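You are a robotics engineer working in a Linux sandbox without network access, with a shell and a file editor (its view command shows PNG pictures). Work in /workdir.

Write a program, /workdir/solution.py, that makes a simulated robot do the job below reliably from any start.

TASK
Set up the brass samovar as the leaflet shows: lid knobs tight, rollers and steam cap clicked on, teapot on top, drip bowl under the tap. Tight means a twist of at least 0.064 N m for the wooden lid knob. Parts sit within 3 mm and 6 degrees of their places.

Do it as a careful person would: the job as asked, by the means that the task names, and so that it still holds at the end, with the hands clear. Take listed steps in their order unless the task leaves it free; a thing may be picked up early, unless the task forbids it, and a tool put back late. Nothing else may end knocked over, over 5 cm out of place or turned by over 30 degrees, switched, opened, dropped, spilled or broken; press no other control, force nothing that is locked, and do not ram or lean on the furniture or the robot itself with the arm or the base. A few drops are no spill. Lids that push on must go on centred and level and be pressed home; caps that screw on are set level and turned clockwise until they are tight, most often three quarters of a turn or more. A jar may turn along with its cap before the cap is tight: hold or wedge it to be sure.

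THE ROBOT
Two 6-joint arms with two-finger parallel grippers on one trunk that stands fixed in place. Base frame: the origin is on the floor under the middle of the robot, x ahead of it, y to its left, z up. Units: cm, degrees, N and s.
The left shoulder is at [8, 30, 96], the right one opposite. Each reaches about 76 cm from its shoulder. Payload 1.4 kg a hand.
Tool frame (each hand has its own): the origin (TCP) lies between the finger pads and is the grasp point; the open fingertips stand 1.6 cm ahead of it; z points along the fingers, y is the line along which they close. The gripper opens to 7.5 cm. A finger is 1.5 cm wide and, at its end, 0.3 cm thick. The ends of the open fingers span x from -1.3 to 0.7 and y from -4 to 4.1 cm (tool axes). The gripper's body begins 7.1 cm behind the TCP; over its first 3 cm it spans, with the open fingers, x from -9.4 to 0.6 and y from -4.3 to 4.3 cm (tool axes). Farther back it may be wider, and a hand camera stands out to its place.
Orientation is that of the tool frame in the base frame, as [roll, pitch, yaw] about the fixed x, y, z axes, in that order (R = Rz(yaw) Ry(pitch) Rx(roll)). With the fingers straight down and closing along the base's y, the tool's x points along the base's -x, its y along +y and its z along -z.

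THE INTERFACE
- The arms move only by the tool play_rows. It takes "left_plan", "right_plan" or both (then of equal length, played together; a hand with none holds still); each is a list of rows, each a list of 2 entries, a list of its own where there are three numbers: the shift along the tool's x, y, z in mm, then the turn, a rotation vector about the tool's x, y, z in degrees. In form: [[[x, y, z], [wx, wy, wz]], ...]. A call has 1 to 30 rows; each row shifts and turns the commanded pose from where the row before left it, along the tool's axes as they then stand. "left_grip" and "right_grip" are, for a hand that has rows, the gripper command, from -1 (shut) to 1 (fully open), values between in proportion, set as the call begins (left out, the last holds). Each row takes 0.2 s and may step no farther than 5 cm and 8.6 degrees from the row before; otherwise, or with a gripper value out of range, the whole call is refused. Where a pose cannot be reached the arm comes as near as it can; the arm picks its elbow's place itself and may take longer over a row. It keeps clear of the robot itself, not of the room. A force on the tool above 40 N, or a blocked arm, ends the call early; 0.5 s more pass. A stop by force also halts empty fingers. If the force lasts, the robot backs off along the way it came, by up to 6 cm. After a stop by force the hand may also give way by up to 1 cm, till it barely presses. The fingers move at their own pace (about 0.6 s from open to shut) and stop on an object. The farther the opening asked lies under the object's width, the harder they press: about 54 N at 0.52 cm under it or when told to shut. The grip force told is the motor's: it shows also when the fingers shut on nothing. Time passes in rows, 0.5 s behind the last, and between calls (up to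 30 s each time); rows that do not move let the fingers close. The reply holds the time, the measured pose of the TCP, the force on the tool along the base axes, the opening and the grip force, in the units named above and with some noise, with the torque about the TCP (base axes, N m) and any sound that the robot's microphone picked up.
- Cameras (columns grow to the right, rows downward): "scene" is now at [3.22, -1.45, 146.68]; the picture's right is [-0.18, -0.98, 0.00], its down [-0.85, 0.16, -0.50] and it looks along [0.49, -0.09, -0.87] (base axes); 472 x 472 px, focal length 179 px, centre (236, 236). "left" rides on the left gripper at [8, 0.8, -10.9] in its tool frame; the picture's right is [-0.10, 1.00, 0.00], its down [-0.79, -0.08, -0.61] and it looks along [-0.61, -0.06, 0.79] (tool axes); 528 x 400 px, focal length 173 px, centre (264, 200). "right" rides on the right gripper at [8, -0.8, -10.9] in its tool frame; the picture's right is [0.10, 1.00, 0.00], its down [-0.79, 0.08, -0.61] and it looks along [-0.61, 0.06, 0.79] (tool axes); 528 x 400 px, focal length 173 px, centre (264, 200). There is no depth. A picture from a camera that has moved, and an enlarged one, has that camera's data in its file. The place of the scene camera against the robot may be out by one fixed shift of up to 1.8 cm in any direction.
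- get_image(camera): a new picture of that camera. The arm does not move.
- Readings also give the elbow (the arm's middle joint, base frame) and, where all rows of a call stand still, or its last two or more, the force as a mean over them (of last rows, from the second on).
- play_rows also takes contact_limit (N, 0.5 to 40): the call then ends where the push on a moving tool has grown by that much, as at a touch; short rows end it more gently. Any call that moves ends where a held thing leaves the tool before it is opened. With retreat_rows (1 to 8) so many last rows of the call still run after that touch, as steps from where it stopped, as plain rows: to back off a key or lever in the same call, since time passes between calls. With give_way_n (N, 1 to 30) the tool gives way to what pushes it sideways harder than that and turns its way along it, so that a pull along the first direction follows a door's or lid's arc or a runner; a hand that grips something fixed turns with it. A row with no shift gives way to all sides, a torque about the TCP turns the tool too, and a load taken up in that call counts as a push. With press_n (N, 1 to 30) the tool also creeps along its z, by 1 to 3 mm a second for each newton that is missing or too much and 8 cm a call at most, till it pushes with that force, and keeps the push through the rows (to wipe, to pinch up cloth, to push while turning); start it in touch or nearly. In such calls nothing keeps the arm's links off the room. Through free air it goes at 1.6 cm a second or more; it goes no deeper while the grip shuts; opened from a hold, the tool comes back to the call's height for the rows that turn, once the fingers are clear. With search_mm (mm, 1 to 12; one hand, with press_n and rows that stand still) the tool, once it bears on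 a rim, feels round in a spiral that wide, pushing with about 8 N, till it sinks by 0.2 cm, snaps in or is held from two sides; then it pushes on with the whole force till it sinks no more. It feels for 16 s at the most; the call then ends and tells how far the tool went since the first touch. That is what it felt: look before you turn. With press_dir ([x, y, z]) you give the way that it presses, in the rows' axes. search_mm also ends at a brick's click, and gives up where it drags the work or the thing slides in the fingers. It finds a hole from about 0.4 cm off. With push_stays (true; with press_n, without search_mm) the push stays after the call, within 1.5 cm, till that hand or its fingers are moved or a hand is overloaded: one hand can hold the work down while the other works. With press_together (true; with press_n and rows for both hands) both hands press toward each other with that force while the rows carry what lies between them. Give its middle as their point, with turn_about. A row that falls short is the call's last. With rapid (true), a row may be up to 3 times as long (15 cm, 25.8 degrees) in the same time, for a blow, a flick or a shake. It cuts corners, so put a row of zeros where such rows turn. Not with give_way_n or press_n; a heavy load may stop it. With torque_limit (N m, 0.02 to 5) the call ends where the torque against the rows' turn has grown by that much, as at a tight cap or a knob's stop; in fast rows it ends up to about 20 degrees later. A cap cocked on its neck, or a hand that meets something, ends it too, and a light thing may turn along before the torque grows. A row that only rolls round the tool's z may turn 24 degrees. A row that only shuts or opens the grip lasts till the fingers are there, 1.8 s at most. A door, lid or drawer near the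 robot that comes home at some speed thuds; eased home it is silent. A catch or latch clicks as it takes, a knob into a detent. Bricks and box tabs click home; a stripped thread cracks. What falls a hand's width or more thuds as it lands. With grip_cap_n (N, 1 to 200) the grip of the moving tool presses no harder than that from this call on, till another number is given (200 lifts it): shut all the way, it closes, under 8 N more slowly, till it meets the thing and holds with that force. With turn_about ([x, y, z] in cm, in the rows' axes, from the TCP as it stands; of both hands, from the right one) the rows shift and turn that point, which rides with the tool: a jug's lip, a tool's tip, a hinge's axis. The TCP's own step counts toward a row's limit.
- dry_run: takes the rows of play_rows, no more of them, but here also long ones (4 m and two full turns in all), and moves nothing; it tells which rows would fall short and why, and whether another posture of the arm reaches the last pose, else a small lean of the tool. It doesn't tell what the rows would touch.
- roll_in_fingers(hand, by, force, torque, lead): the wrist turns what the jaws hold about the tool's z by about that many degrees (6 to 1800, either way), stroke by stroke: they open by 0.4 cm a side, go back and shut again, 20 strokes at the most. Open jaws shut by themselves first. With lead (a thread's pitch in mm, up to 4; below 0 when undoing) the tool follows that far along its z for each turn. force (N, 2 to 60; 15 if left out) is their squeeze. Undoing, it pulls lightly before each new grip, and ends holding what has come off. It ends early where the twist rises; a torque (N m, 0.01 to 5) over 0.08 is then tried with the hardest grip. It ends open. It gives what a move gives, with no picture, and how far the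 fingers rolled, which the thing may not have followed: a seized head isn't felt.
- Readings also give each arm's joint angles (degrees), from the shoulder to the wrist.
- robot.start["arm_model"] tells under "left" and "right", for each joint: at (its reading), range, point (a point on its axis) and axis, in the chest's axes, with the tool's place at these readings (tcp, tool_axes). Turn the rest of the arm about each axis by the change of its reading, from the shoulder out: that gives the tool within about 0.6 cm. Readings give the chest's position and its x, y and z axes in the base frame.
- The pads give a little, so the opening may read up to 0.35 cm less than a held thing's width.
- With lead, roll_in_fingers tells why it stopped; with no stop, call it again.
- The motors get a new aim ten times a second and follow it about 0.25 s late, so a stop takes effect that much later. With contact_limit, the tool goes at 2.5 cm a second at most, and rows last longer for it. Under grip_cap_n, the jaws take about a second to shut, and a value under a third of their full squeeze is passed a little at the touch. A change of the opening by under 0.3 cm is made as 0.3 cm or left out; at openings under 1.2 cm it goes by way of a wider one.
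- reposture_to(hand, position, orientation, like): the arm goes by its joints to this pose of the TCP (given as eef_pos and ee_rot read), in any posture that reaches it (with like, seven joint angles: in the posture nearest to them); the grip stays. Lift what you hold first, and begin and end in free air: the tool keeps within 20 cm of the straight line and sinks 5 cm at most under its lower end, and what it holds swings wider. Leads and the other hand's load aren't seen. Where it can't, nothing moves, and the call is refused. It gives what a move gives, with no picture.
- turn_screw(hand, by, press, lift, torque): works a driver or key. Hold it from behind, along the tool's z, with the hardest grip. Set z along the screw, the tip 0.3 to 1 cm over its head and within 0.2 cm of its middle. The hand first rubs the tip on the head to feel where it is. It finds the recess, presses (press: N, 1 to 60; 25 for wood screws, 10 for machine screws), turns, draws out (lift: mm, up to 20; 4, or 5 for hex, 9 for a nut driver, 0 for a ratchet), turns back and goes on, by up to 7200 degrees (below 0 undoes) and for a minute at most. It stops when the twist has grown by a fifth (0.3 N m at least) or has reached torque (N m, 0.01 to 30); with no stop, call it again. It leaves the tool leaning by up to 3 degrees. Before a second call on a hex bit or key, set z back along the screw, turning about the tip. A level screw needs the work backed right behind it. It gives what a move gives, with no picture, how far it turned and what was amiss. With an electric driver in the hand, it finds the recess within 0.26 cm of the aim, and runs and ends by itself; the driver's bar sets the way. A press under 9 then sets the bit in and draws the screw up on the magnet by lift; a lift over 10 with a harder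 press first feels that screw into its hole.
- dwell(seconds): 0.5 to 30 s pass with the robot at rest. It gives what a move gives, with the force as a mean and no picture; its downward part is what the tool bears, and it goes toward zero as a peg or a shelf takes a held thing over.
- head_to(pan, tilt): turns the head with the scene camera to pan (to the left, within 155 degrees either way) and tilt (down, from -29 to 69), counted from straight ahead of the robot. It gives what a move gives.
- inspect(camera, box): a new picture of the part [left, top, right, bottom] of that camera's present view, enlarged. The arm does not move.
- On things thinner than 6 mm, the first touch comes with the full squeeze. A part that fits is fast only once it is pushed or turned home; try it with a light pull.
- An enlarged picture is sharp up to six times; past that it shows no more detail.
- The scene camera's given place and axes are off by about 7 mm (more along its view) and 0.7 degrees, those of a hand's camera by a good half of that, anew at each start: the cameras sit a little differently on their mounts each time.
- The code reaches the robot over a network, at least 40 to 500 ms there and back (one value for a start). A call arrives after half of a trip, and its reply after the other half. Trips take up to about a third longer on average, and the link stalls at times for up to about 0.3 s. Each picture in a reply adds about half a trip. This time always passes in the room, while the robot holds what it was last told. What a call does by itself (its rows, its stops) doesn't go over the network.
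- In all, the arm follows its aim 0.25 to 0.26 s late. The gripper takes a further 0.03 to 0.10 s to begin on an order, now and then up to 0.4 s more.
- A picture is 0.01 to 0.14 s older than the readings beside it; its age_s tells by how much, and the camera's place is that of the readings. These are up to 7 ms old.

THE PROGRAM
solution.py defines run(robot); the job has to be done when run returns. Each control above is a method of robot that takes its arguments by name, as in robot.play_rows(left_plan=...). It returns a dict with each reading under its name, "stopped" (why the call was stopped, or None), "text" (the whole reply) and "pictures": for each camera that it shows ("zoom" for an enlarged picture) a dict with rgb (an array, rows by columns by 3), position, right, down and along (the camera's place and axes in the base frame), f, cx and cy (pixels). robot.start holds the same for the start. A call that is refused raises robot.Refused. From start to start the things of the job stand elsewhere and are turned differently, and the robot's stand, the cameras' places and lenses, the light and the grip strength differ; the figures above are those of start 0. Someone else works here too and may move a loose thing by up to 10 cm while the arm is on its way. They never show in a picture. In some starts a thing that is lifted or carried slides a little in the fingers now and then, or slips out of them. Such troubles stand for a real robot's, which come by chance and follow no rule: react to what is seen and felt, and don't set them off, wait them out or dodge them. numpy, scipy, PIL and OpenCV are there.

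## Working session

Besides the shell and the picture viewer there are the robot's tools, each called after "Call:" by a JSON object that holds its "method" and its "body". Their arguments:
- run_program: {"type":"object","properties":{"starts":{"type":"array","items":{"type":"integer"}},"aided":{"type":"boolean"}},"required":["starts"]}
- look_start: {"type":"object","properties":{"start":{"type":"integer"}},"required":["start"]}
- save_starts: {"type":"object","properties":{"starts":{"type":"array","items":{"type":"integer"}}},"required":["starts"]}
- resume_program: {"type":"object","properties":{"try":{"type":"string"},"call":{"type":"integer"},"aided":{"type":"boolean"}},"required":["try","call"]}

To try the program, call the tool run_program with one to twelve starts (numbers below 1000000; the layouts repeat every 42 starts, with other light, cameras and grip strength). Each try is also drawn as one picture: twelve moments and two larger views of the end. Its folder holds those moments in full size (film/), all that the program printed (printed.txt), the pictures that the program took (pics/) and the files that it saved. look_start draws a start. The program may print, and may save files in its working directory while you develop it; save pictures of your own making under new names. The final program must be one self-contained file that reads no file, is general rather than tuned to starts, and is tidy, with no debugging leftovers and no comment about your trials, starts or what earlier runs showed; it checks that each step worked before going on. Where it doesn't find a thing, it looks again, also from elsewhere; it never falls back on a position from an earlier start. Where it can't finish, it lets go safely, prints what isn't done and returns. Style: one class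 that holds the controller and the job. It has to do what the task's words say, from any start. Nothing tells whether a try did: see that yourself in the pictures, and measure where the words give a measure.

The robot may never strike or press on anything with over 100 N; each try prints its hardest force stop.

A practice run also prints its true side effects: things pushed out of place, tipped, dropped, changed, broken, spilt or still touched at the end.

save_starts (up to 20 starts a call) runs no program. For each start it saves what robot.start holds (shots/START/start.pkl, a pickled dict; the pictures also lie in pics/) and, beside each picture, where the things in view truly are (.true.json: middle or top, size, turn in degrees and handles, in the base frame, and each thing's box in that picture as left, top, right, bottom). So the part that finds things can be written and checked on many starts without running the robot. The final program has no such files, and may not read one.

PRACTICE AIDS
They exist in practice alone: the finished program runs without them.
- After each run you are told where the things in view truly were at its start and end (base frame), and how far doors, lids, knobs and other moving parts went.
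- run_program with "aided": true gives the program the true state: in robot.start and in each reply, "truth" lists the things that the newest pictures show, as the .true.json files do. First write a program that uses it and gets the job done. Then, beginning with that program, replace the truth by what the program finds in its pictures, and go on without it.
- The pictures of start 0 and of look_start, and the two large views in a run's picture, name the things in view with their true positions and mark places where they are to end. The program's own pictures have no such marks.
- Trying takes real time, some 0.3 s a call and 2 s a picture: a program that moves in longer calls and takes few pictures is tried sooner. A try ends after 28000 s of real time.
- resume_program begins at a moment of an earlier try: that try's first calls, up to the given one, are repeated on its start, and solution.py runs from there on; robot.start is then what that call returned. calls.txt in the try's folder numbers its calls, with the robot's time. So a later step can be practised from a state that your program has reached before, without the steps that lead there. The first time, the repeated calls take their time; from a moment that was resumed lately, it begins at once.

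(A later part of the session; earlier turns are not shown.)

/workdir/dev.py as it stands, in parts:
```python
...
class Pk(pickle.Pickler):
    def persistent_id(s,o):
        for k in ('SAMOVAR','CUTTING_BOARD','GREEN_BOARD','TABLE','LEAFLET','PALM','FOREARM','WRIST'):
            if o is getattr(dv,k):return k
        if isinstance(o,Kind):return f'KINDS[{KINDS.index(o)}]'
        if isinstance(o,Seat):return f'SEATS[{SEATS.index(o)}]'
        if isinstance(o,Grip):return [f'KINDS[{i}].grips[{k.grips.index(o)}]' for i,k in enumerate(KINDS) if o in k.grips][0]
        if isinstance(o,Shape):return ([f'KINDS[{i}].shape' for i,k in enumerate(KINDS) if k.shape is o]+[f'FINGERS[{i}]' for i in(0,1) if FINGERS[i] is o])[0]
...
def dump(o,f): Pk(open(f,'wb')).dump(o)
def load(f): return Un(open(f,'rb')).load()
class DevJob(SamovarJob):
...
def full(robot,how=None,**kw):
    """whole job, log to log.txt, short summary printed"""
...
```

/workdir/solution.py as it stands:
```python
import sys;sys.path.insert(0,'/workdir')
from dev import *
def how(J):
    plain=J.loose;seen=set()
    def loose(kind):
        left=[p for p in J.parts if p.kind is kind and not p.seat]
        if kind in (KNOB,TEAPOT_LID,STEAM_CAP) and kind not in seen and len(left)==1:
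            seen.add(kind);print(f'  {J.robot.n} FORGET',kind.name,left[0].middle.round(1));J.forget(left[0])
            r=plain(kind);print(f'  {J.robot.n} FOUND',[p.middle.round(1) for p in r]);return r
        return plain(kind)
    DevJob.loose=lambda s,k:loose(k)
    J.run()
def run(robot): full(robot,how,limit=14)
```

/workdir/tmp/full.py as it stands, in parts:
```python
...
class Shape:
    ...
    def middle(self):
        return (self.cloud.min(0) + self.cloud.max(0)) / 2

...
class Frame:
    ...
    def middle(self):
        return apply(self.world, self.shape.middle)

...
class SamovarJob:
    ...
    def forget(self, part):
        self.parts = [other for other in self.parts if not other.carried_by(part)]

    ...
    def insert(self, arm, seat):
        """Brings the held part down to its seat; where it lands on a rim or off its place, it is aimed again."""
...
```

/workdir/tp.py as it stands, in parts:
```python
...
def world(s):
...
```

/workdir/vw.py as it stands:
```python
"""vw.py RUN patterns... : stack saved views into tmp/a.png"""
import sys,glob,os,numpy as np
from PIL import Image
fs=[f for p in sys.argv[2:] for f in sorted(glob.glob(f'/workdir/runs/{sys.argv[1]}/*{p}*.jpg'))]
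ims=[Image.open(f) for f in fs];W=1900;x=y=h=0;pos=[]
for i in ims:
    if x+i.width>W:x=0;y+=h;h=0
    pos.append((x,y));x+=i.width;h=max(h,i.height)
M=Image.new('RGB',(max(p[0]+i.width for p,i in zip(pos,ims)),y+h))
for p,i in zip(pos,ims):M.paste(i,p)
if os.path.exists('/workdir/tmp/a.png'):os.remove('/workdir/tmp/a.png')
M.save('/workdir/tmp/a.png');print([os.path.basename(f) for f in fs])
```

Call:
{"method": "run_program", "body": {"starts": [63,58,49], "aided": true}}

```text
start 63: the program ran to its end; ended at 565 s after 269 calls; force stops 0; side effects: none; picture: runs/048_start63/film.png
truly, at the start (base frame, cm): brass charcoal samovar middle [35.9, -3.0, 84.3], turned -95.0 degrees; brass ring lid middle [35.0, 18.3, 76.2], turned 20.0 degrees; brass tap key middle [33.8, 41.5, 77.0], turned -54.0 degrees; flue cap middle [41.0, -20.8, 76.2], turned 140.0 degrees; brass crown middle [28.5, -28.9, 78.0], turned 180.0 degrees; little blue teapot middle [25.6, -44.4, 78.5], turned 94.0 degrees; little teapot lid middle [20.3, -25.9, 75.4], turned -97.0 degrees; brass drip bowl middle [38.3, -32.4, 76.5], turned -178.0 degrees; wooden lid knob middle [46.8, 42.2, 75.2], turned -89.0 degrees; wooden handle roller middle [28.7, 29.7, 75.8], turned 90.0 degrees; wooden lid knob middle [18.7, 37.4, 75.2], turned 169.0 degrees; wooden handle roller middle [38.5, 29.7, 75.8], turned 90.0 degrees; small steam cap middle [35.3, -18.7, 75.7], turned 180.0 degrees; striped cutting board middle [33.5, 24.5, 75.3], turned 0.0 degrees; dark green enamel board middle [33.5, -30.5, 74.5], turned 180.0 degrees; samovar leaflet middle [65.2, 28.2, 87.3], turned -105.0 degrees
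truly, at the end (base frame, cm): brass charcoal samovar middle [35.9, -3.0, 84.3], turned -95.0 degrees; brass ring lid middle [35.0, 18.3, 76.2], turned 20.0 degrees; brass tap key middle [29.6, -2.4, 84.6], turned -95.0 degrees; flue cap middle [41.0, -20.8, 76.2], turned 140.0 degrees; brass crown middle [28.5, -28.9, 78.0], turned 180.0 degrees; little blue teapot middle [25.6, -44.4, 78.5], turned 94.0 degrees; little teapot lid middle [20.3, -25.9, 75.4], turned -97.0 degrees; brass drip bowl middle [38.3, -32.4, 76.5], turned -178.0 degrees; wooden lid knob middle [46.8, 42.2, 75.2], turned -89.0 degrees; wooden handle roller middle [38.6, -12.7, 89.0], turned 86.0 degrees; wooden handle roller middle [40.1, 6.1, 89.0], turned 85.0 degrees; small steam cap middle [35.3, -18.7, 75.7], turned 180.0 degrees; dark green enamel board middle [33.5, -30.5, 74.5], turned 180.0 degrees
truly, parts that move: noodle machine crank turns from 0 (shut) to 360 (open) degrees: 0 at the start, 0 to 0 on the way, 0 at the end
calls 269 t 564 real 757 troubles 3 | STOPPED AT DEV LIMIT

start 58: the program ran to its end; ended at 449 s after 255 calls; force stops 0; side effects: none; picture: runs/048_start58/film.png
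truly, at the start (base frame, cm): brass charcoal samovar middle [38.7, -7.9, 84.3], turned -89.0 degrees; brass ring lid middle [35.0, 13.3, 76.2], turned 20.0 degrees; brass tap key middle [47.1, 28.3, 77.0], turned -88.0 degrees; flue cap middle [38.3, -29.1, 76.2], turned 177.0 degrees; brass crown middle [29.5, -35.2, 78.0], turned -92.0 degrees; little blue teapot middle [36.8, -52.7, 78.0], turned -107.0 degrees; little teapot lid middle [47.5, -33.0, 75.4], turned -173.0 degrees; brass drip bowl middle [37.9, -36.9, 76.5], turned 177.0 degrees; wooden lid knob middle [20.0, 8.3, 75.2], turned -71.0 degrees; wooden handle roller middle [28.7, 24.7, 75.8], turned 90.0 degrees; wooden lid knob middle [33.4, 30.7, 76.2], turned -91.0 degrees; wooden handle roller middle [38.5, 24.7, 75.8], turned 90.0 degrees; small steam cap middle [36.2, -24.1, 75.7], turned 72.0 degrees; dark green enamel board middle [32.1, -35.4, 74.5], turned 177.0 degrees; striped cutting board middle [33.5, 19.5, 75.3], turned 0.0 degrees; samovar leaflet middle [64.5, 26.9, 87.3], turned -89.0 degrees
truly, at the end (base frame, cm): brass charcoal samovar middle [38.6, -7.9, 84.3], turned -89.0 degrees; brass ring lid middle [35.0, 13.3, 76.2], turned 20.0 degrees; brass tap key middle [32.2, -8.0, 84.6], turned -90.0 degrees; flue cap middle [38.3, -29.1, 76.2], turned 177.0 degrees; brass crown middle [29.5, -35.2, 78.0], turned -92.0 degrees; little blue teapot middle [36.8, -52.7, 78.0], turned -107.0 degrees; little teapot lid middle [47.5, -33.0, 75.4], turned -173.0 degrees; brass drip bowl middle [37.9, -36.9, 76.5], turned 177.0 degrees; wooden lid knob middle [20.0, 8.3, 75.2], turned -71.0 degrees; wooden handle roller middle [42.2, -17.3, 89.0], turned -89.0 degrees; wooden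 lid knob middle [33.4, 30.7, 76.2], turned -91.0 degrees; wooden handle roller middle [41.9, 1.5, 89.0], turned 90.0 degrees; small steam cap middle [36.2, -24.1, 75.7], turned 72.0 degrees; dark green enamel board middle [32.1, -35.4, 74.5], turned 177.0 degrees
truly, parts that move: noodle machine crank turns from 0 (shut) to 360 (open) degrees: 0 at the start, 0 to 0 on the way, 0 at the end
calls 255 t 449 real 620 troubles 3 | STOPPED AT DEV LIMIT

start 49: the program ran to its end; ended at 906 s after 470 calls; force stops 0; side effects: none; picture: runs/048_start49/film.png
truly, at the start (base frame, cm): brass charcoal samovar middle [38.3, -13.5, 84.3], turned -86.0 degrees; brass ring lid middle [35.0, 7.5, 76.2], turned 18.0 degrees; brass tap key middle [41.9, 30.6, 74.7], turned 173.0 degrees; flue cap middle [40.0, -30.2, 76.2], turned -81.0 degrees; brass crown middle [30.3, -41.3, 78.0], turned 114.0 degrees; little blue teapot middle [36.2, -58.9, 77.5], turned -57.0 degrees; little teapot lid middle [20.6, -18.5, 75.4], turned -169.0 degrees; brass drip bowl middle [39.2, -41.7, 76.5], turned -177.0 degrees; wooden lid knob middle [42.1, 34.7, 75.2], turned -73.0 degrees; wooden handle roller middle [29.0, 19.1, 75.8], turned 88.0 degrees; wooden lid knob middle [33.2, 32.3, 75.2], turned -53.0 degrees; wooden handle roller middle [38.8, 18.8, 75.8], turned 88.0 degrees; small steam cap middle [33.0, -32.6, 75.7], turned 91.0 degrees; dark green enamel board middle [33.4, -40.8, 74.5], turned -177.0 degrees; striped cutting board middle [33.7, 13.7, 75.3], turned -2.0 degrees; samovar leaflet middle [62.1, 23.4, 87.3], turned -76.0 degrees
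truly, at the end (base frame, cm): brass charcoal samovar middle [38.3, -13.5, 84.3], turned -86.0 degrees; brass ring lid middle [35.0, 7.5, 76.2], turned 18.0 degrees; brass tap key middle [32.0, -13.9, 84.6], turned 94.0 degrees; flue cap middle [40.0, -30.2, 76.2], turned -81.0 degrees; brass crown middle [30.3, -41.3, 78.0], turned 114.0 degrees; little blue teapot middle [36.2, -58.9, 77.5], turned -57.0 degrees; little teapot lid middle [20.6, -18.5, 75.4], turned -169.0 degrees; brass drip bowl middle [39.2, -41.7, 76.5], turned -177.0 degrees; wooden lid knob middle [41.7, 34.7, 75.2], turned -59.0 degrees; wooden handle roller middle [42.4, -22.6, 89.0], turned 94.0 degrees; wooden lid knob middle [33.2, 32.3, 75.2], turned -53.0 degrees; wooden handle roller middle [41.1, -3.9, 89.0], turned 93.0 degrees; dark green enamel board middle [33.4, -40.8, 74.5], turned -177.0 degrees
truly, parts that move: noodle machine crank turns from 0 (shut) to 360 (open) degrees: 0 at the start, 0 to 0 on the way, 0 at the end
calls 470 t 906 real 1183 troubles 6 | STOPPED AT DEV LIMIT
```

```bash
cd /workdir; cp tmp/solution_run045.py solution.py; tail -n 22 runs/048_start63/log.txt | cut -c1-200; grep -n "Trouble\|Error" runs/048_start49/log.txt runs/048_start58/log.txt| cut -c1-220
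```

```text
  217 loose: lid(36,19,t0) teapot(26,-44,t0) crown(29,-28,t0) bowl(38,-32,t0) lid(21,-25,t1) cap(41,-20,t1) key(35,42,t1) knob(48,42,t1) cap(36,-18,t0)
  221 pick tap key left tilt 22 grip 3.66 0.4 at [35. 42. 77.] t 1
  239 present tap key left tilt 23 in hand [-0.11  0.    0.21]
  251 bed True [-0.02  0.06  0.02] tilt 0.2
  258 sits tap key True [0.45, 0.7, 0.45] [0.02 0.06 0.03] tilt 0.5 turn -1.2 true [-9.73  0.05 10.6 ] y-95 t0 err [-0.1 -0.   0.1]
Trouble 259: list index out of range.
    super().do_step(seat);s.checkpoint(seat.name)
                          
  File "/workdir/dev.py", line 38, in checkpoint
    s.take(s.robot.dwell(seconds=0.5));dump((s.state(),s.robot.start),f'ck_{s.robot.n:04d}.pk');print(f'CK {s.robot.n} {tag} t={s.reply["time_s"]:.0f} cpu={time.process_time():.0f}')
                                       
  File "/workdir/dev.py", line 24, in dump
    def dump(o,f): Pk(open(f,'wb')).dump(o)
                   
  File "/workdir/dev.py", line 21, in persistent_id
    if isinstance(o,Shape):return ([f'KINDS[{i}].shape' for i,k in enumerate(KINDS) if k.shape is o]+[f'FINGERS[{i}]' for i in(0,1) if FINGERS[i] is o])[0]
                                  
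IndexError: list index out of range

LIMIT
The samovar is set up.
runs/048_start49/log.txt:5:Trouble 50: the handle roller is not where it seemed.
runs/048_start49/log.txt:13:Trouble 128: list index out of range.
runs/048_start49/log.txt:25:IndexError: list index out of range
runs/048_start49/log.txt:33:Trouble 198: list index out of range.
runs/048_start49/log.txt:45:IndexError: list index out of range
runs/048_start49/log.txt:48:Trouble 228: the fingers missed the tap key.
runs/048_start49/log.txt:50:Trouble 257: the fingers missed the tap key.
runs/048_start49/log.txt:70:Trouble 462: list index out of range.
runs/048_start49/log.txt:82:IndexError: list index out of range
runs/048_start58/log.txt:10:Trouble 102: list index out of range.
runs/048_start58/log.txt:22:IndexError: list index out of range
runs/048_start58/log.txt:32:Trouble 186: list index out of range.
runs/048_start58/log.txt:44:IndexError: list index out of range
runs/048_start58/log.txt:50:Trouble 245: list index out of range.
runs/048_start58/log.txt:62:IndexError: list index out of range
```

```bash
cd /workdir; sed -i "s/'PALM','FOREARM','WRIST'):/'PALM','FOREARM','WRIST','CHEST'):/" dev.py; head -8 runs/048_start63/log.txt | cut -c1-250; sed -n '1,8p;46,70p' runs/048_start49/log.txt | cut -c1-220; ls runs/048_start49 | grep jpg | tr '\n' ' '
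```

```text
  32 loose: lid(36,19,t0) teapot(26,-44,t0) crown(29,-28,t0) bowl(38,-32,t0) lid(21,-25,t1) cap(41,-20,t1) roller(29,30,t89) roller(39,30,t88) key(35,42,t1) knob(48,42,t1) cap(36,-18,t0)
  36 pick handle roller left tilt 9 grip 1.7 1.15 at [39. 30. 76.] t 91
  53 watch [0.66, 0.67] [-0.32  0.04  2.25] d 0.37 tilt 2.1 2 err [-0.   0.   0.1]
  53 present left roller left tilt 8 in hand [-0.05  0.   -0.17]
  66 bed True [-0.01  0.02 -0.05] tilt 1.2
  73 HEARD snap [np.float64(16.0), np.float64(0.0)]
  81 sits handle roller True [0.66, 0.72, 0.72] [ 0.01 -0.03  0.01] tilt 0.1 turn 0.0 true [-0.01  9.43 15.  ] y85 t0 err [ 0.  -0.1  0. ]
Trouble 82: list index out of range.
  38 loose: lid(35,7,t1) teapot(35,-60,t1) crown(30,-42,t0) bowl(39,-43,t1) lid(20,-19,t0) cap(40,-31,t2) roller(29,18,t92) roller(38,18,t91) key(41,30,t98) knob(33,31,t0) knob(42,34,t1) cap(32,-33,t0)
  42 pick handle roller left tilt 10 grip 1.7 1.15 at [38. 18. 76.] t 90
  45 sight 0.27 moved [ 2.35 -0.72  0.44] 0 err [ 3.4 -6.   0.6]
  50 examine failed at [41.4 17.9 76.1]
Trouble 50: the handle roller is not where it seemed.
  76 loose: lid(35,7,t1) teapot(35,-60,t1) crown(30,-42,t0) bowl(39,-43,t1) lid(20,-19,t0) cap(40,-31,t2) roller(29,18,t92) key(41,30,t98) knob(33,31,t0) knob(42,34,t1) cap(32,-33,t0) roller(37,22,t89)
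  80 pick handle roller left tilt 9 grip 1.7 1.15 at [37. 23. 76.] t 89
  97 watch [0.61, 0.62] [-0.05  0.37  2.31] d 0.35 tilt 1.4 4 err [ 0.1 -0.   0. ]

  214 pick tap key left tilt 38 grip 3.66 1.25 at [41. 30. 75.] t 98
Trouble 228: the fingers missed the tap key.
  243 pick tap key left tilt 36 grip 3.66 1.25 at [41. 30. 75.] t 96
Trouble 257: the fingers missed the tap key.
  271 pick tap key left tilt 17 grip 1.25 1.1 at [40. 30. 75.] t 103
  274 sight 0.52 moved [ 0.18 -0.2   0.02] 9 err [ 0.2 -0.2  0.1]
  291 put down planned [26.9 -5.7 74.8] t 100
  299 pick tap key right tilt 10 grip 1.25 1.1 at [27. -6. 75.] t 100
  319 put down planned [ 52.9 -25.   74.7] t 98
  323 pick tap key right tilt 20 grip 1.25 1.1 at [ 53. -25.  75.] t 103
  344 put down planned [ 52.9 -25.2  74.7] t 98
  348 pick tap key right tilt 26 grip 1.25 1.1 at [ 53. -25.  75.] t 101
  367 put down planned [ 52.9 -25.4  74.7] t 99
  371 pick tap key right tilt 49 grip 3.66 1.25 at [ 53. -25.  75.] t 102
  394 present tap key right tilt 52 in hand [-0.07  0.01  0.35]
  416 bed True [ 0.04 -0.03 -0.05] tilt 0.6
  423 sits tap key True [0.59, 0.63, 0.0] [ 0.03  0.04 -0.05] tilt 0.8 turn -55.4 true [-9.81  0.05 10.6 ] y38 t0 err [ 0. -0.  0.]
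  432 sits tap key True [0.7, 0.59] [-0.01 -0.01  0.05] tilt 0.8 turn -55.3 true [-9.81  0.05 10.6 ] y38 t0 err [-0.  -0.   0.1]
  441 turned home tap key from -55.3
  444 sits tap key True [0.62, 0.52] [-0.05 -0.01  0.03] tilt 0.6 turn -26.0 true [-9.81  0.05 10.6 ] y68 t0 err [-0.1 -0.   0.1]
  449 sits tap key True [0.66, 0.5] [-0.08  0.    0.02] tilt 0.7 turn -26.0 true [-9.81  0.05 10.6 ] y68 t0 err [-0.  -0.   0.1]
  458 turned home tap key from -26.0
  461 sits tap key True [0.71, 0.51] [0.03 0.02 0.03] tilt 0.1 turn 0.0 true [-9.71  0.04 10.6 ] y94 t0 err [-0.1 -0.   0.1]
Trouble 462: list index out of range.
v0042_examine.jpg v0045_sight.jpg v0051_trouble.jpg v0080_examine.jpg v0083_sight.jpg v0085_sight.jpg v0089_hold.jpg v0092_hold.jpg v0097_watch.jpg v0100_watch.jpg v0104_watch.jpg v0110_watch.jpg v0127_sits.jpg v0129_trouble.jpg v0145_examine.jpg v0151_sight.jpg v0153_sight.jpg v0158_hold.jpg v0162_hold.jpg v0167_watch.jpg v0170_watch.jpg v0176_watch.jpg v0179_watch.jpg v0184_watch.jpg v0197_sits.jpg v0199_trouble.jpg v0214_examine.jpg v0217_sight.jpg v0219_sight.jpg v0229_trouble.jpg v0243_examine.jpg v0246_sight.jpg v0248_sight.jpg v0258_trouble.jpg v0271_examine.jpg v0274_sight.jpg v0276_sight.jpg v0280_hold.jpg v0284_hold.jpg v0299_examine.jpg v0302_sight.jpg v0304_sight.jpg v0308_hold.jpg v0312_hold.jpg v0323_examine.jpg v0326_sight.jpg v0328_sight.jpg v0335_hold.jpg v0338_hold.jpg v0348_examine.jpg v0351_sight.jpg v0353_sight.jpg v0357_hold.jpg v0360_hold.jpg v0371_examine.jpg v0374_sight.jpg v0376_sight.jpg v0385_hold.jpg v0389_hold.jpg v0394_watch.jpg v0397_watch.jpg v0401_watch.jpg v0407_watch.jpg v0416_watch.jpg v0423_sits.jpg v0432_sits.jpg v0444_sits.jpg v0449_sits.jpg v0461_sits.jpg 
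```

```bash
cd /workdir; python3 - <<'E'
from dv import *
L=pickle.load(open('runs/048_start49/log.pk','rb'))
for e in L:
    if 218<=e['n']<=229 or 248<=e['n']<=258 or 376<=e['n']<=385: print(e['n'],e['h'],e['w'],e['F'],(e['c']-e['r']).round(1))
E
python3 vw.py 048_start49 0217_sight 0219_sight 0243_ex 0248_sight 0376_sight 0385_hold
```

```text
218 left 5.18 [-1.9, -1.3, 0.9] [-0.2  1.  -0.5  0.3  0.4  0.4]
220 left 5.18 [-4.1, -1.5, 5.2] [-0.1  1.9 -0.6 -1.7 -0.8 -0.3]
221 left 5.15 [-3.2, -0.5, 6.1] [ 0.2  2.   0.1 -2.9 -0.7  0.2]
222 left 5.15 [-3.3, 0.5, 8.5] [ 0.1  2.1  0.7 -4.  -0.6 -0.4]
223 left 5.15 [-3.8, 0.2, 7.6] [ 0.3  2.   0.7 -4.7 -0.6 -0.3]
224 left 5.15 [-1.4, 0.5, 9.4] [ 0.1  3.1 -0.1 -2.7 -0.   0. ]
225 left 5.15 [-3.9, -0.5, 10.4] [ 0.1  3.4  0.1 -2.8  0.2  0.1]
226 left 5.15 [-3.3, -0.1, 11.1] [ 0.1  3.8  0.3 -3.1  0.3  0.2]
227 left 1.94 [-1.0, 0.2, 0.8] [ 0.1  0.4 -0.1 -1.4  0.2  0.2]
228 left 5.11 [-2.4, 0.0, 1.9] [ 0.1  0.5 -0.1 -2.5 -0.1 -0.1]
249 left 5.11 [-1.9, 1.2, 3.0] [ 0.5  1.4 -0.5  0.   0.7  0.3]
250 left 5.11 [-4.1, 1.5, 3.3] [ 0.5  1.3 -0.2 -1.5  0.7 -0.2]
251 left 5.11 [-0.1, 2.2, 3.6] [ 0.5  1.3  0.4 -1.6  0.7  0.5]
252 left 5.11 [-1.1, 0.9, 5.0] [ 0.5  1.3  0.4 -1.7  0.7  0.5]
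253 left 5.11 [-2.1, 0.5, 4.6] [ 0.1  1.8  0.4 -1.   0.4  0. ]
254 left 5.11 [-0.5, 1.3, 5.5] [ 0.1  2.3  0.3 -0.9  0.4  0.1]
255 left 5.11 [-1.7, 0.5, 6.1] [ 0.2  2.4  0.6 -1.2  0.6  0. ]
256 left 1.84 [0.2, 1.1, -0.4] [ 0.1  0.1  0.1 -0.7  0.4  0. ]
257 left 5.15 [0.7, -0.7, -0.8] [ 0.1 -0.1  0.  -0.6  0.1  0. ]
377 right 5.18 [-0.8, -0.9, 3.4] [ 0.3  1.2 -0.1 -0.2  0.5  0.3]
378 right 5.18 [-2.9, -0.5, 3.1] [ 0.3  1.  -0.2 -0.7  0.2 -0.1]
379 right 5.18 [-1.8, -1.3, 3.9] [ 0.3  0.9  0.7 -1.8  0.6  0.4]
380 right 5.18 [-3.8, -0.5, 4.0] [ 0.1  1.3  0.1 -1.   0.1  0. ]
381 right 5.18 [-4.2, -0.3, 5.5] [-0.   1.6  0.1 -0.9  0.1  0.1]
382 right 5.18 [-3.1, -2.3, 5.7] [ 0.1  1.9  0.  -0.9  0.2  0.1]
383 right 3.53 [-0.6, 1.1, -0.4] [ 0.  -0.1  0.  -0.7  0.   0.1]
384 right 3.53 [0.1, -0.3, -1.4] [ 0.1 -1.4 -0.2 -0.2  0.1  0.4]
['v0217_sight.jpg', 'v0219_sight.jpg', 'v0243_examine.jpg', 'v0248_sight.jpg', 'v0376_sight.jpg', 'v0385_hold.jpg']
```

View /workdir/tmp/a.png

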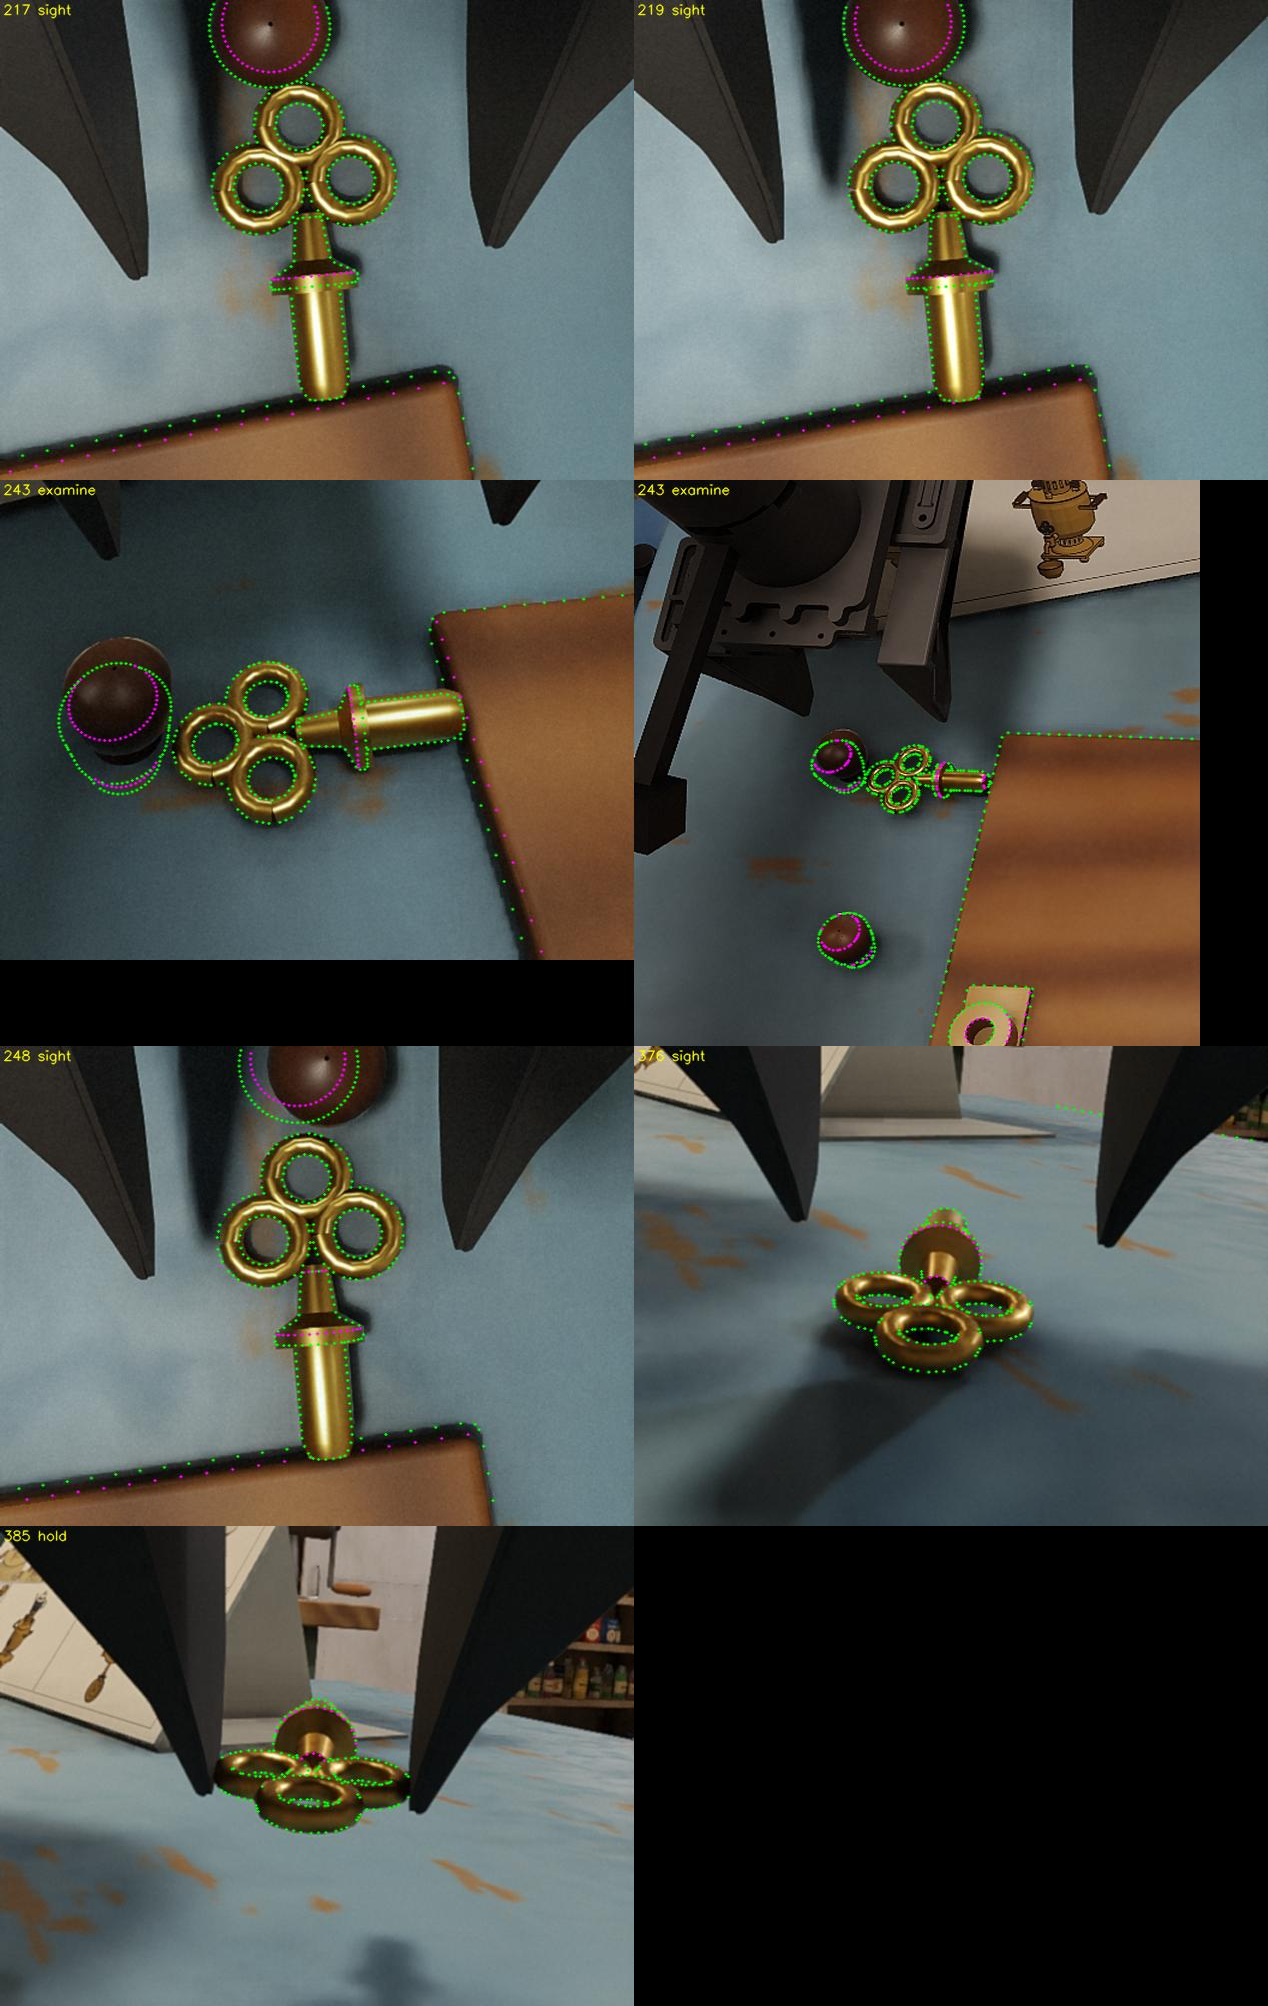

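```bash
cd /workdir; python3 -c "import dv"; cat > solution.py <<'E'
import sys;sys.path.insert(0,'/workdir')
from dev import *
def how(J):
    plain=J.loose;seen=set()
    def loose(kind):
        left=[p for p in J.parts if p.kind is kind and not p.seat]
        if kind in (KNOB,TEAPOT_LID,STEAM_CAP) and kind not in seen and len(left)==1:
            seen.add(kind);print(f'  {J.robot.n} FORGET',kind.name,left[0].middle.round(1));J.forget(left[0]);left=[]
        r=plain(kind)
        if not left:print(f'  {J.robot.n} FOUND',[p.middle.round(1) for p in r])
        return r
    DevJob.loose=lambda s,k:loose(k)
    J.run()
def run(robot): full(robot,how,limit=14)
E
python3 - <<'E'
from dev import *
from tp import world
J=world(21);dump({k:v for k,v in J.__dict__.items() if k not in('robot','reply')},'tmp/x.pk');print('pickles')
E
```

```text
pickles
```

Call:
{"method": "run_program", "body": {"starts": [63,58,49,105], "aided": true}}

```text
start 63: the program ran to its end; ended at 3483 s after 1716 calls; force stops 0; side effects: none; picture: runs/049_start63/film.png
truly, at the start (base frame, cm): brass charcoal samovar middle [35.9, -3.0, 84.3], turned -95.0 degrees; brass ring lid middle [35.0, 18.3, 76.2], turned 20.0 degrees; brass tap key middle [33.8, 41.5, 77.0], turned -54.0 degrees; flue cap middle [41.0, -20.8, 76.2], turned 140.0 degrees; brass crown middle [28.5, -28.9, 78.0], turned 180.0 degrees; little blue teapot middle [25.6, -44.4, 78.5], turned 94.0 degrees; little teapot lid middle [20.3, -25.9, 75.4], turned -97.0 degrees; brass drip bowl middle [38.3, -32.4, 76.5], turned -178.0 degrees; wooden lid knob middle [46.8, 42.2, 75.2], turned -89.0 degrees; wooden handle roller middle [28.7, 29.7, 75.8], turned 90.0 degrees; wooden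 lid knob middle [18.7, 37.4, 75.2], turned 169.0 degrees; wooden handle roller middle [38.5, 29.7, 75.8], turned 90.0 degrees; small steam cap middle [35.3, -18.7, 75.7], turned 180.0 degrees; striped cutting board middle [33.5, 24.5, 75.3], turned 0.0 degrees; dark green enamel board middle [33.5, -30.5, 74.5], turned 180.0 degrees; samovar leaflet middle [65.2, 28.2, 87.3], turned -105.0 degrees
truly, at the end (base frame, cm): brass charcoal samovar middle [35.5, -3.2, 84.3], turned -96.0 degrees; brass ring lid middle [39.0, -3.7, 91.8], turned -96.0 degrees; brass tap key middle [29.2, -2.5, 84.6], turned -96.0 degrees; brass crown middle [38.9, -3.7, 94.7], turned 111.0 degrees; little blue teapot middle [38.9, -3.7, 100.5], turned -97.0 degrees; little teapot lid middle [39.0, -3.6, 104.5], turned -179.0 degrees; brass drip bowl middle [26.0, -2.3, 75.5], turned 12.0 degrees; wooden lid knob middle [39.4, 0.9, 92.9], turned -81.0 degrees; wooden handle roller middle [37.9, -13.0, 89.0], turned 85.0 degrees; wooden lid knob middle [38.5, -8.3, 92.9], turned -17.0 degrees; wooden handle roller middle [39.9, 5.7, 89.0], turned 83.0 degrees; small steam cap middle [34.4, -3.2, 92.5], turned 23.0 degrees; dark green enamel board middle [33.5, -30.5, 74.5], turned 180.0 degrees
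truly, parts that move: noodle machine crank turns from 0 (shut) to 360 (open) degrees: 0 at the start, 0 to 0 on the way, 0 at the end
calls 1716 t 3483 real 4944 troubles 5 | The samovar is set up.

start 58: the program ran to its end; ended at 2188 s after 1317 calls; force stops 0; side effects: none; picture: runs/049_start58/film.png
truly, at the start (base frame, cm): brass charcoal samovar middle [38.7, -7.9, 84.3], turned -89.0 degrees; brass ring lid middle [35.0, 13.3, 76.2], turned 20.0 degrees; brass tap key middle [47.1, 28.3, 77.0], turned -88.0 degrees; flue cap middle [38.3, -29.1, 76.2], turned 177.0 degrees; brass crown middle [29.5, -35.2, 78.0], turned -92.0 degrees; little blue teapot middle [36.8, -52.7, 78.0], turned -107.0 degrees; little teapot lid middle [47.5, -33.0, 75.4], turned -173.0 degrees; brass drip bowl middle [37.9, -36.9, 76.5], turned 177.0 degrees; wooden lid knob middle [20.0, 8.3, 75.2], turned -71.0 degrees; wooden handle roller middle [28.7, 24.7, 75.8], turned 90.0 degrees; wooden lid knob middle [33.4, 30.7, 76.2], turned -91.0 degrees; wooden handle roller middle [38.5, 24.7, 75.8], turned 90.0 degrees; small steam cap middle [36.2, -24.1, 75.7], turned 72.0 degrees; dark green enamel board middle [32.1, -35.4, 74.5], turned 177.0 degrees; striped cutting board middle [33.5, 19.5, 75.3], turned 0.0 degrees; samovar leaflet middle [64.5, 26.9, 87.3], turned -89.0 degrees
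truly, at the end (base frame, cm): brass charcoal samovar middle [38.3, -7.9, 84.3], turned -89.0 degrees; brass ring lid middle [41.7, -7.8, 91.8], turned -88.0 degrees; brass tap key middle [31.9, -8.0, 84.6], turned -91.0 degrees; brass crown middle [41.7, -7.8, 94.7], turned -147.0 degrees; little blue teapot middle [41.8, -7.8, 100.5], turned -88.0 degrees; little teapot lid middle [41.9, -7.8, 104.5], turned -93.0 degrees; brass drip bowl middle [28.8, -8.0, 75.5], turned 62.0 degrees; wooden lid knob middle [41.8, -12.4, 92.9], turned -135.0 degrees; wooden handle roller middle [41.9, -17.2, 89.0], turned -89.0 degrees; wooden lid knob middle [41.5, -3.2, 92.9], turned -135.0 degrees; wooden handle roller middle [41.6, 1.6, 89.0], turned 90.0 degrees; small steam cap middle [37.1, -8.0, 92.5], turned 108.0 degrees; dark green enamel board middle [32.1, -35.4, 74.5], turned 177.0 degrees
truly, parts that move: noodle machine crank turns from 0 (shut) to 360 (open) degrees: 0 at the start, 0 to 0 on the way, 0 at the end
calls 1317 t 2187 real 3246 troubles 3 | The samovar is set up.

start 49: the program ran to its end; ended at 2414 s after 1342 calls; force stops 0; side effects: none; picture: runs/049_start49/film.png
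truly, at the start (base frame, cm): brass charcoal samovar middle [38.3, -13.5, 84.3], turned -86.0 degrees; brass ring lid middle [35.0, 7.5, 76.2], turned 18.0 degrees; brass tap key middle [41.9, 30.6, 74.7], turned 173.0 degrees; flue cap middle [40.0, -30.2, 76.2], turned -81.0 degrees; brass crown middle [30.3, -41.3, 78.0], turned 114.0 degrees; little blue teapot middle [36.2, -58.9, 77.5], turned -57.0 degrees; little teapot lid middle [20.6, -18.5, 75.4], turned -169.0 degrees; brass drip bowl middle [39.2, -41.7, 76.5], turned -177.0 degrees; wooden lid knob middle [42.1, 34.7, 75.2], turned -73.0 degrees; wooden handle roller middle [29.0, 19.1, 75.8], turned 88.0 degrees; wooden lid knob middle [33.2, 32.3, 75.2], turned -53.0 degrees; wooden handle roller middle [38.8, 18.8, 75.8], turned 88.0 degrees; small steam cap middle [33.0, -32.6, 75.7], turned 91.0 degrees; dark green enamel board middle [33.4, -40.8, 74.5], turned -177.0 degrees; striped cutting board middle [33.7, 13.7, 75.3], turned -2.0 degrees; samovar leaflet middle [62.1, 23.4, 87.3], turned -76.0 degrees
truly, at the end (base frame, cm): brass charcoal samovar middle [38.3, -13.5, 84.3], turned -86.0 degrees; brass ring lid middle [41.8, -13.2, 91.8], turned -87.0 degrees; brass tap key middle [31.9, -14.0, 84.6], turned 94.0 degrees; brass crown middle [41.8, -13.2, 94.7], turned 105.0 degrees; little blue teapot middle [41.8, -13.3, 100.5], turned -86.0 degrees; little teapot lid middle [41.9, -13.3, 104.5], turned 144.0 degrees; brass drip bowl middle [28.9, -14.3, 75.5], turned 41.0 degrees; wooden lid knob middle [41.6, -8.6, 92.9], turned -144.0 degrees; wooden handle roller middle [42.4, -22.6, 89.0], turned 95.0 degrees; wooden lid knob middle [42.0, -17.8, 92.9], turned -96.0 degrees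; wooden handle roller middle [41.0, -3.9, 89.0], turned 93.0 degrees; small steam cap middle [37.2, -13.4, 92.5], turned 85.0 degrees; dark green enamel board middle [33.4, -40.8, 74.5], turned -177.0 degrees
truly, parts that move: noodle machine crank turns from 0 (shut) to 360 (open) degrees: 0 at the start, 0 to 0 on the way, 0 at the end
calls 1342 t 2414 real 3504 troubles 1 | The samovar is set up.

start 105: the program ran to its end; ended at 2491 s after 1309 calls; force stops 0; side effects: none; picture: runs/049_start105/film.png
truly, at the start (base frame, cm): brass charcoal samovar middle [35.9, -3.0, 84.3], turned -95.0 degrees; brass ring lid middle [35.0, 18.3, 76.2], turned 20.0 degrees; brass tap key middle [33.8, 41.5, 77.0], turned -54.0 degrees; flue cap middle [41.0, -20.8, 76.2], turned 140.0 degrees; brass crown middle [28.5, -28.9, 78.0], turned 180.0 degrees; little blue teapot middle [25.6, -44.4, 78.5], turned 94.0 degrees; little teapot lid middle [20.3, -25.9, 75.4], turned -97.0 degrees; brass drip bowl middle [38.3, -32.4, 76.5], turned -178.0 degrees; wooden lid knob middle [46.8, 42.2, 75.2], turned -89.0 degrees; wooden handle roller middle [28.7, 29.7, 75.8], turned 90.0 degrees; wooden lid knob middle [18.7, 37.4, 75.2], turned 169.0 degrees; wooden handle roller middle [38.5, 29.7, 75.8], turned 90.0 degrees; small steam cap middle [35.3, -18.7, 75.7], turned 180.0 degrees; striped cutting board middle [33.5, 24.5, 75.3], turned 0.0 degrees; dark green enamel board middle [33.5, -30.5, 74.5], turned 180.0 degrees; samovar leaflet middle [65.2, 28.2, 87.3], turned -105.0 degrees
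truly, at the end (base frame, cm): brass charcoal samovar middle [35.8, -3.0, 84.3], turned -93.0 degrees; brass ring lid middle [39.3, -3.2, 91.8], turned -94.0 degrees; brass tap key middle [29.4, -2.5, 84.6], turned -93.0 degrees; brass crown middle [39.3, -3.3, 94.7], turned 118.0 degrees; little blue teapot middle [39.3, -3.2, 100.5], turned -92.0 degrees; little teapot lid middle [39.3, -3.1, 104.5], turned 61.0 degrees; brass drip bowl middle [26.2, -2.4, 75.5], turned 45.0 degrees; wooden lid knob middle [39.6, 1.4, 92.9], turned 100.0 degrees; wooden handle roller middle [38.6, -12.5, 89.0], turned -93.0 degrees; wooden lid knob middle [39.0, -7.8, 92.9], turned -29.0 degrees; wooden handle roller middle [39.8, 6.2, 89.0], turned 87.0 degrees; small steam cap middle [34.7, -2.9, 92.5], turned 6.0 degrees; dark green enamel board middle [33.5, -30.5, 74.5], turned 180.0 degrees
truly, parts that move: noodle machine crank turns from 0 (shut) to 360 (open) degrees: 0 at the start, 0 to 0 on the way, 0 at the end
calls 1309 t 2491 real 3622 troubles 2 | The samovar is set up.
```

```bash
cd /workdir; cp tmp/full.py solution.py; for s in 63 58 49 105; do echo "== $s"; grep "Trouble\|FORGET\|FOUND\|rake\|centred\|examine failed\|tighten" runs/049_start$s/log.txt | cut -c1-170; done
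```

```text
== 63
  289 FORGET lid knob [47.5 42.6 75.2]
  361 FOUND [array([47.6, 42.5, 75.3])]
  514 tighten turned 1125 fast True
Trouble 679: no lid knob is in sight.
  779 FOUND [array([19.4, 38.1, 75.2])]
  940 tighten turned 1125 fast False
  1015 tighten turned 1275 fast True
  1072 FOUND [array([ 35.5, -18.1,  75.8])]
  1321 centred teapot True [-0.09 -0.06  0.01] turn -0.6 true [ 0.03 -0.14 26.5 ] y-97 t0 err [-0.1  0.2 -0. ]
  1322 FORGET teapot lid [ 20.5 -25.1  75.5]
  1368 FOUND [array([ 20.6, -25. ,  75.4])]
  1421 centred teapot True [-0.02 -0.05  0.01] turn -0.9 true [ 0.03 -0.14 26.5 ] y-97 t0 err [-0.   0.2 -0. ]
Trouble 1442: the left arm did not get there.
  1484 centred drip bowl False [-0.18 -0.23 -0.  ] turn 0.0 true [-13.03  -0.21   1.5 ] y28 t0 err [-0. -0. -0.]
Trouble 1484: the drip bowl does not sit right.
  1519 centred teapot True [-0.02 -0.05 -0.01] turn -0.8 true [ 0.03 -0.14 26.5 ] y-97 t0 err [ 0.   0.2 -0. ]
  1577 centred drip bowl False [ 0.27  0.21 -0.  ] turn 0.0 true [-12.58   0.24   1.5 ] y12 t0 err [-0.1  0.  -0. ]
Trouble 1577: the drip bowl does not sit right.
  1605 centred teapot True [-0.05 -0.04 -0.03] turn -0.9 true [ 0.03 -0.14 26.5 ] y-97 t0 err [-0.   0.2 -0. ]
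Trouble 1646: no clear way for the right arm.
  1695 centred teapot True [ 0.01 -0.03 -0.05] turn -0.9 true [ 0.03 -0.14 26.5 ] y-97 t0 err [ 0.   0.2 -0. ]
  1712 centred drip bowl True [-0.08 -0.06 -0.  ] turn 0.0 true [-12.94  -0.1    1.5 ] y12 t0 err [-0.  0. -0.]
== 58
  433 tighten turned 1165 fast True
  457 FORGET lid knob [21.3 10.6 75.2]
  505 FOUND [array([21.3, 10.4, 75.2])]
  657 tighten turned 1050 fast False
  720 tighten turned 1200 fast True
  741 FORGET steam cap [ 37.6 -21.6  75.8]
  763 FOUND [array([30.7, -2.6, 74.9])]
  767 examine failed at [29.8 -2.5 75. ]
Trouble 767: the steam cap is not where it seemed.
Trouble 929: stopped in row 7 (right hand): the held thing left the tool; the commanded pose is now the measured one.
  1082 centred teapot True [ 0.    0.05 -0.01] turn 0.7 true [ 0.    0.04 26.5 ] y-89 t0 err [ 0.   0.2 -0. ]
  1083 FORGET teapot lid [ 48.9 -30.7  75.4]
  1130 FOUND [array([46.7, 22.1, 75.4])]
  1134 examine failed at [47.1 22.9 75.6]
Trouble 1134: the teapot lid is not where it seemed.
  1209 centred teapot True [ 0.11  0.07 -0.01] turn 0.3 true [ 0.1   0.04 26.5 ] y-88 t0 err [ 0.   0.2 -0. ]
  1286 centred drip bowl True [-0.04  0.01 -0.  ] turn 0.0 true [-12.9    0.07   1.5 ] y62 t0 err [-0.  -0.1 -0. ]
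  1306 centred teapot True [ 0.13  0.06 -0.07] turn 0.3 true [ 0.1   0.04 26.5 ] y-88 t0 err [ 0.   0.2 -0. ]
== 49
  469 tighten turned 1125 fast True
  493 FORGET lid knob [32.7 31.3 75.2]
  573 FOUND [array([32.7, 31.3, 75.2])]
  793 tighten turned 1150 fast True
  800 FORGET steam cap [ 32.4 -33.4  75.7]
  833 FOUND [array([ 32.6, -33.4,  75.8])]
  1067 centred teapot True [ 0.03 -0.01 -0.07] turn 0.0 true [ 0.11  0.06 26.5 ] y-86 t0 err [-0.1  0.1 -0. ]
  1068 FORGET teapot lid [ 20.1 -19.4  75.4]
  1091 FOUND [array([ 20.2, -19.4,  75.4])]
  1146 centred teapot True [ 0.14 -0.08 -0.07] turn -0.3 true [ 0.11 -0.04 26.5 ] y-86 t0 err [ 0.1  0.1 -0. ]
  1223 centred drip bowl False [-0.33 -0.05  0.  ] turn 0.0 true [-13.13  -0.02   1.5 ] y60 t0 err [-0.1 -0.   0. ]
Trouble 1223: the drip bowl does not sit right.
  1248 centred teapot True [ 0.17 -0.07 -0.12] turn -0.3 true [ 0.11 -0.04 26.5 ] y-86 t0 err [ 0.1  0.1 -0. ]
  1310 centred drip bowl True [-0.02 -0.13  0.  ] turn 0.0 true [-12.83  -0.14   1.5 ] y41 t0 err [-0.1  0.   0. ]
  1330 centred teapot True [ 0.18 -0.07 -0.15] turn -0.3 true [ 0.11 -0.04 26.5 ] y-86 t0 err [ 0.1  0.1 -0. ]
== 105
  272 examine failed at [50.4 45.7 75. ]
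Trouble 272: the lid knob is not where it seemed.
  479 tighten turned 1220 fast True
  531 FORGET lid knob [21.2 39.3 75.2]
  599 FOUND [array([21.2, 39.3, 75.2])]
  766 tighten turned 1190 fast True
  837 FOUND [array([ 37.6, -17. ,  75.8])]
  1083 centred teapot False [-0.1  -0.16 -0.01] turn 0.8 true [ 0.01 -0.12 26.5 ] y-93 t0 err [-0.1  0.1 -0. ]
Trouble 1083: the teapot does not sit right.
  1135 centred teapot True [ 0.08 -0.03 -0.04] turn 1.5 true [ 0.11 -0.02 26.5 ] y-92 t0 err [ 0.   0.1 -0. ]
  1136 FORGET teapot lid [ 22.5 -24.   75.4]
  1171 FOUND [array([ 22.5, -24. ,  75.5])]
  1223 centred teapot True [ 0.13 -0.01 -0.04] turn 1.1 true [ 0.11 -0.02 26.5 ] y-92 t0 err [ 0.1  0.1 -0. ]
  1272 centred drip bowl True [-0.16  0.08 -0.  ] turn 0.0 true [-13.02   0.1    1.5 ] y45 t0 err [-0. -0. -0.]
  1297 centred teapot True [ 0.12 -0.01 -0.08] turn 1.0 true [ 0.11 -0.02 26.5 ] y-92 t0 err [ 0.1  0.1 -0. ]
```

```bash
cd /workdir; python3 - <<'E'
from PIL import Image, ImageDraw
import glob,os,json,numpy as np
fs=[f for f in sorted(glob.glob('runs/049_start63/pics/*.png')) if ('left' in f or 'right' in f) and 515<int(os.path.basename(f).split('_')[0])<860]
fs.sort(key=lambda f:int(os.path.basename(f).split('_')[0]))
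ims=[Image.open(f).resize((380,288)) for f in fs][:25]
W=5
M=Image.new('RGB',(380*W,288*((len(ims)+W-1)//W)))
for k,i in enumerate(ims):
    d=json.load(open(fs[k][:-4]+'.json'));v=np.array([18.7,37.4,75.2])-d['position'];w=v@d['along'];D=ImageDraw.Draw(i)
    if w>1:
        u,t=.72*(d['cx']+d['f']*(v@d['right'])/w),.72*(d['cy']+d['f']*(v@d['down'])/w);D.ellipse([u-20,t-20,u+20,t+20],outline='red')
    D.text((3,3),os.path.basename(fs[k])+f' {np.linalg.norm(v):.0f}cm',fill='yellow'); M.paste(i,((k%W)*i.width,(k//W)*i.height))
M.save('tmp/b.png')
E
```

```text
(no output)
```

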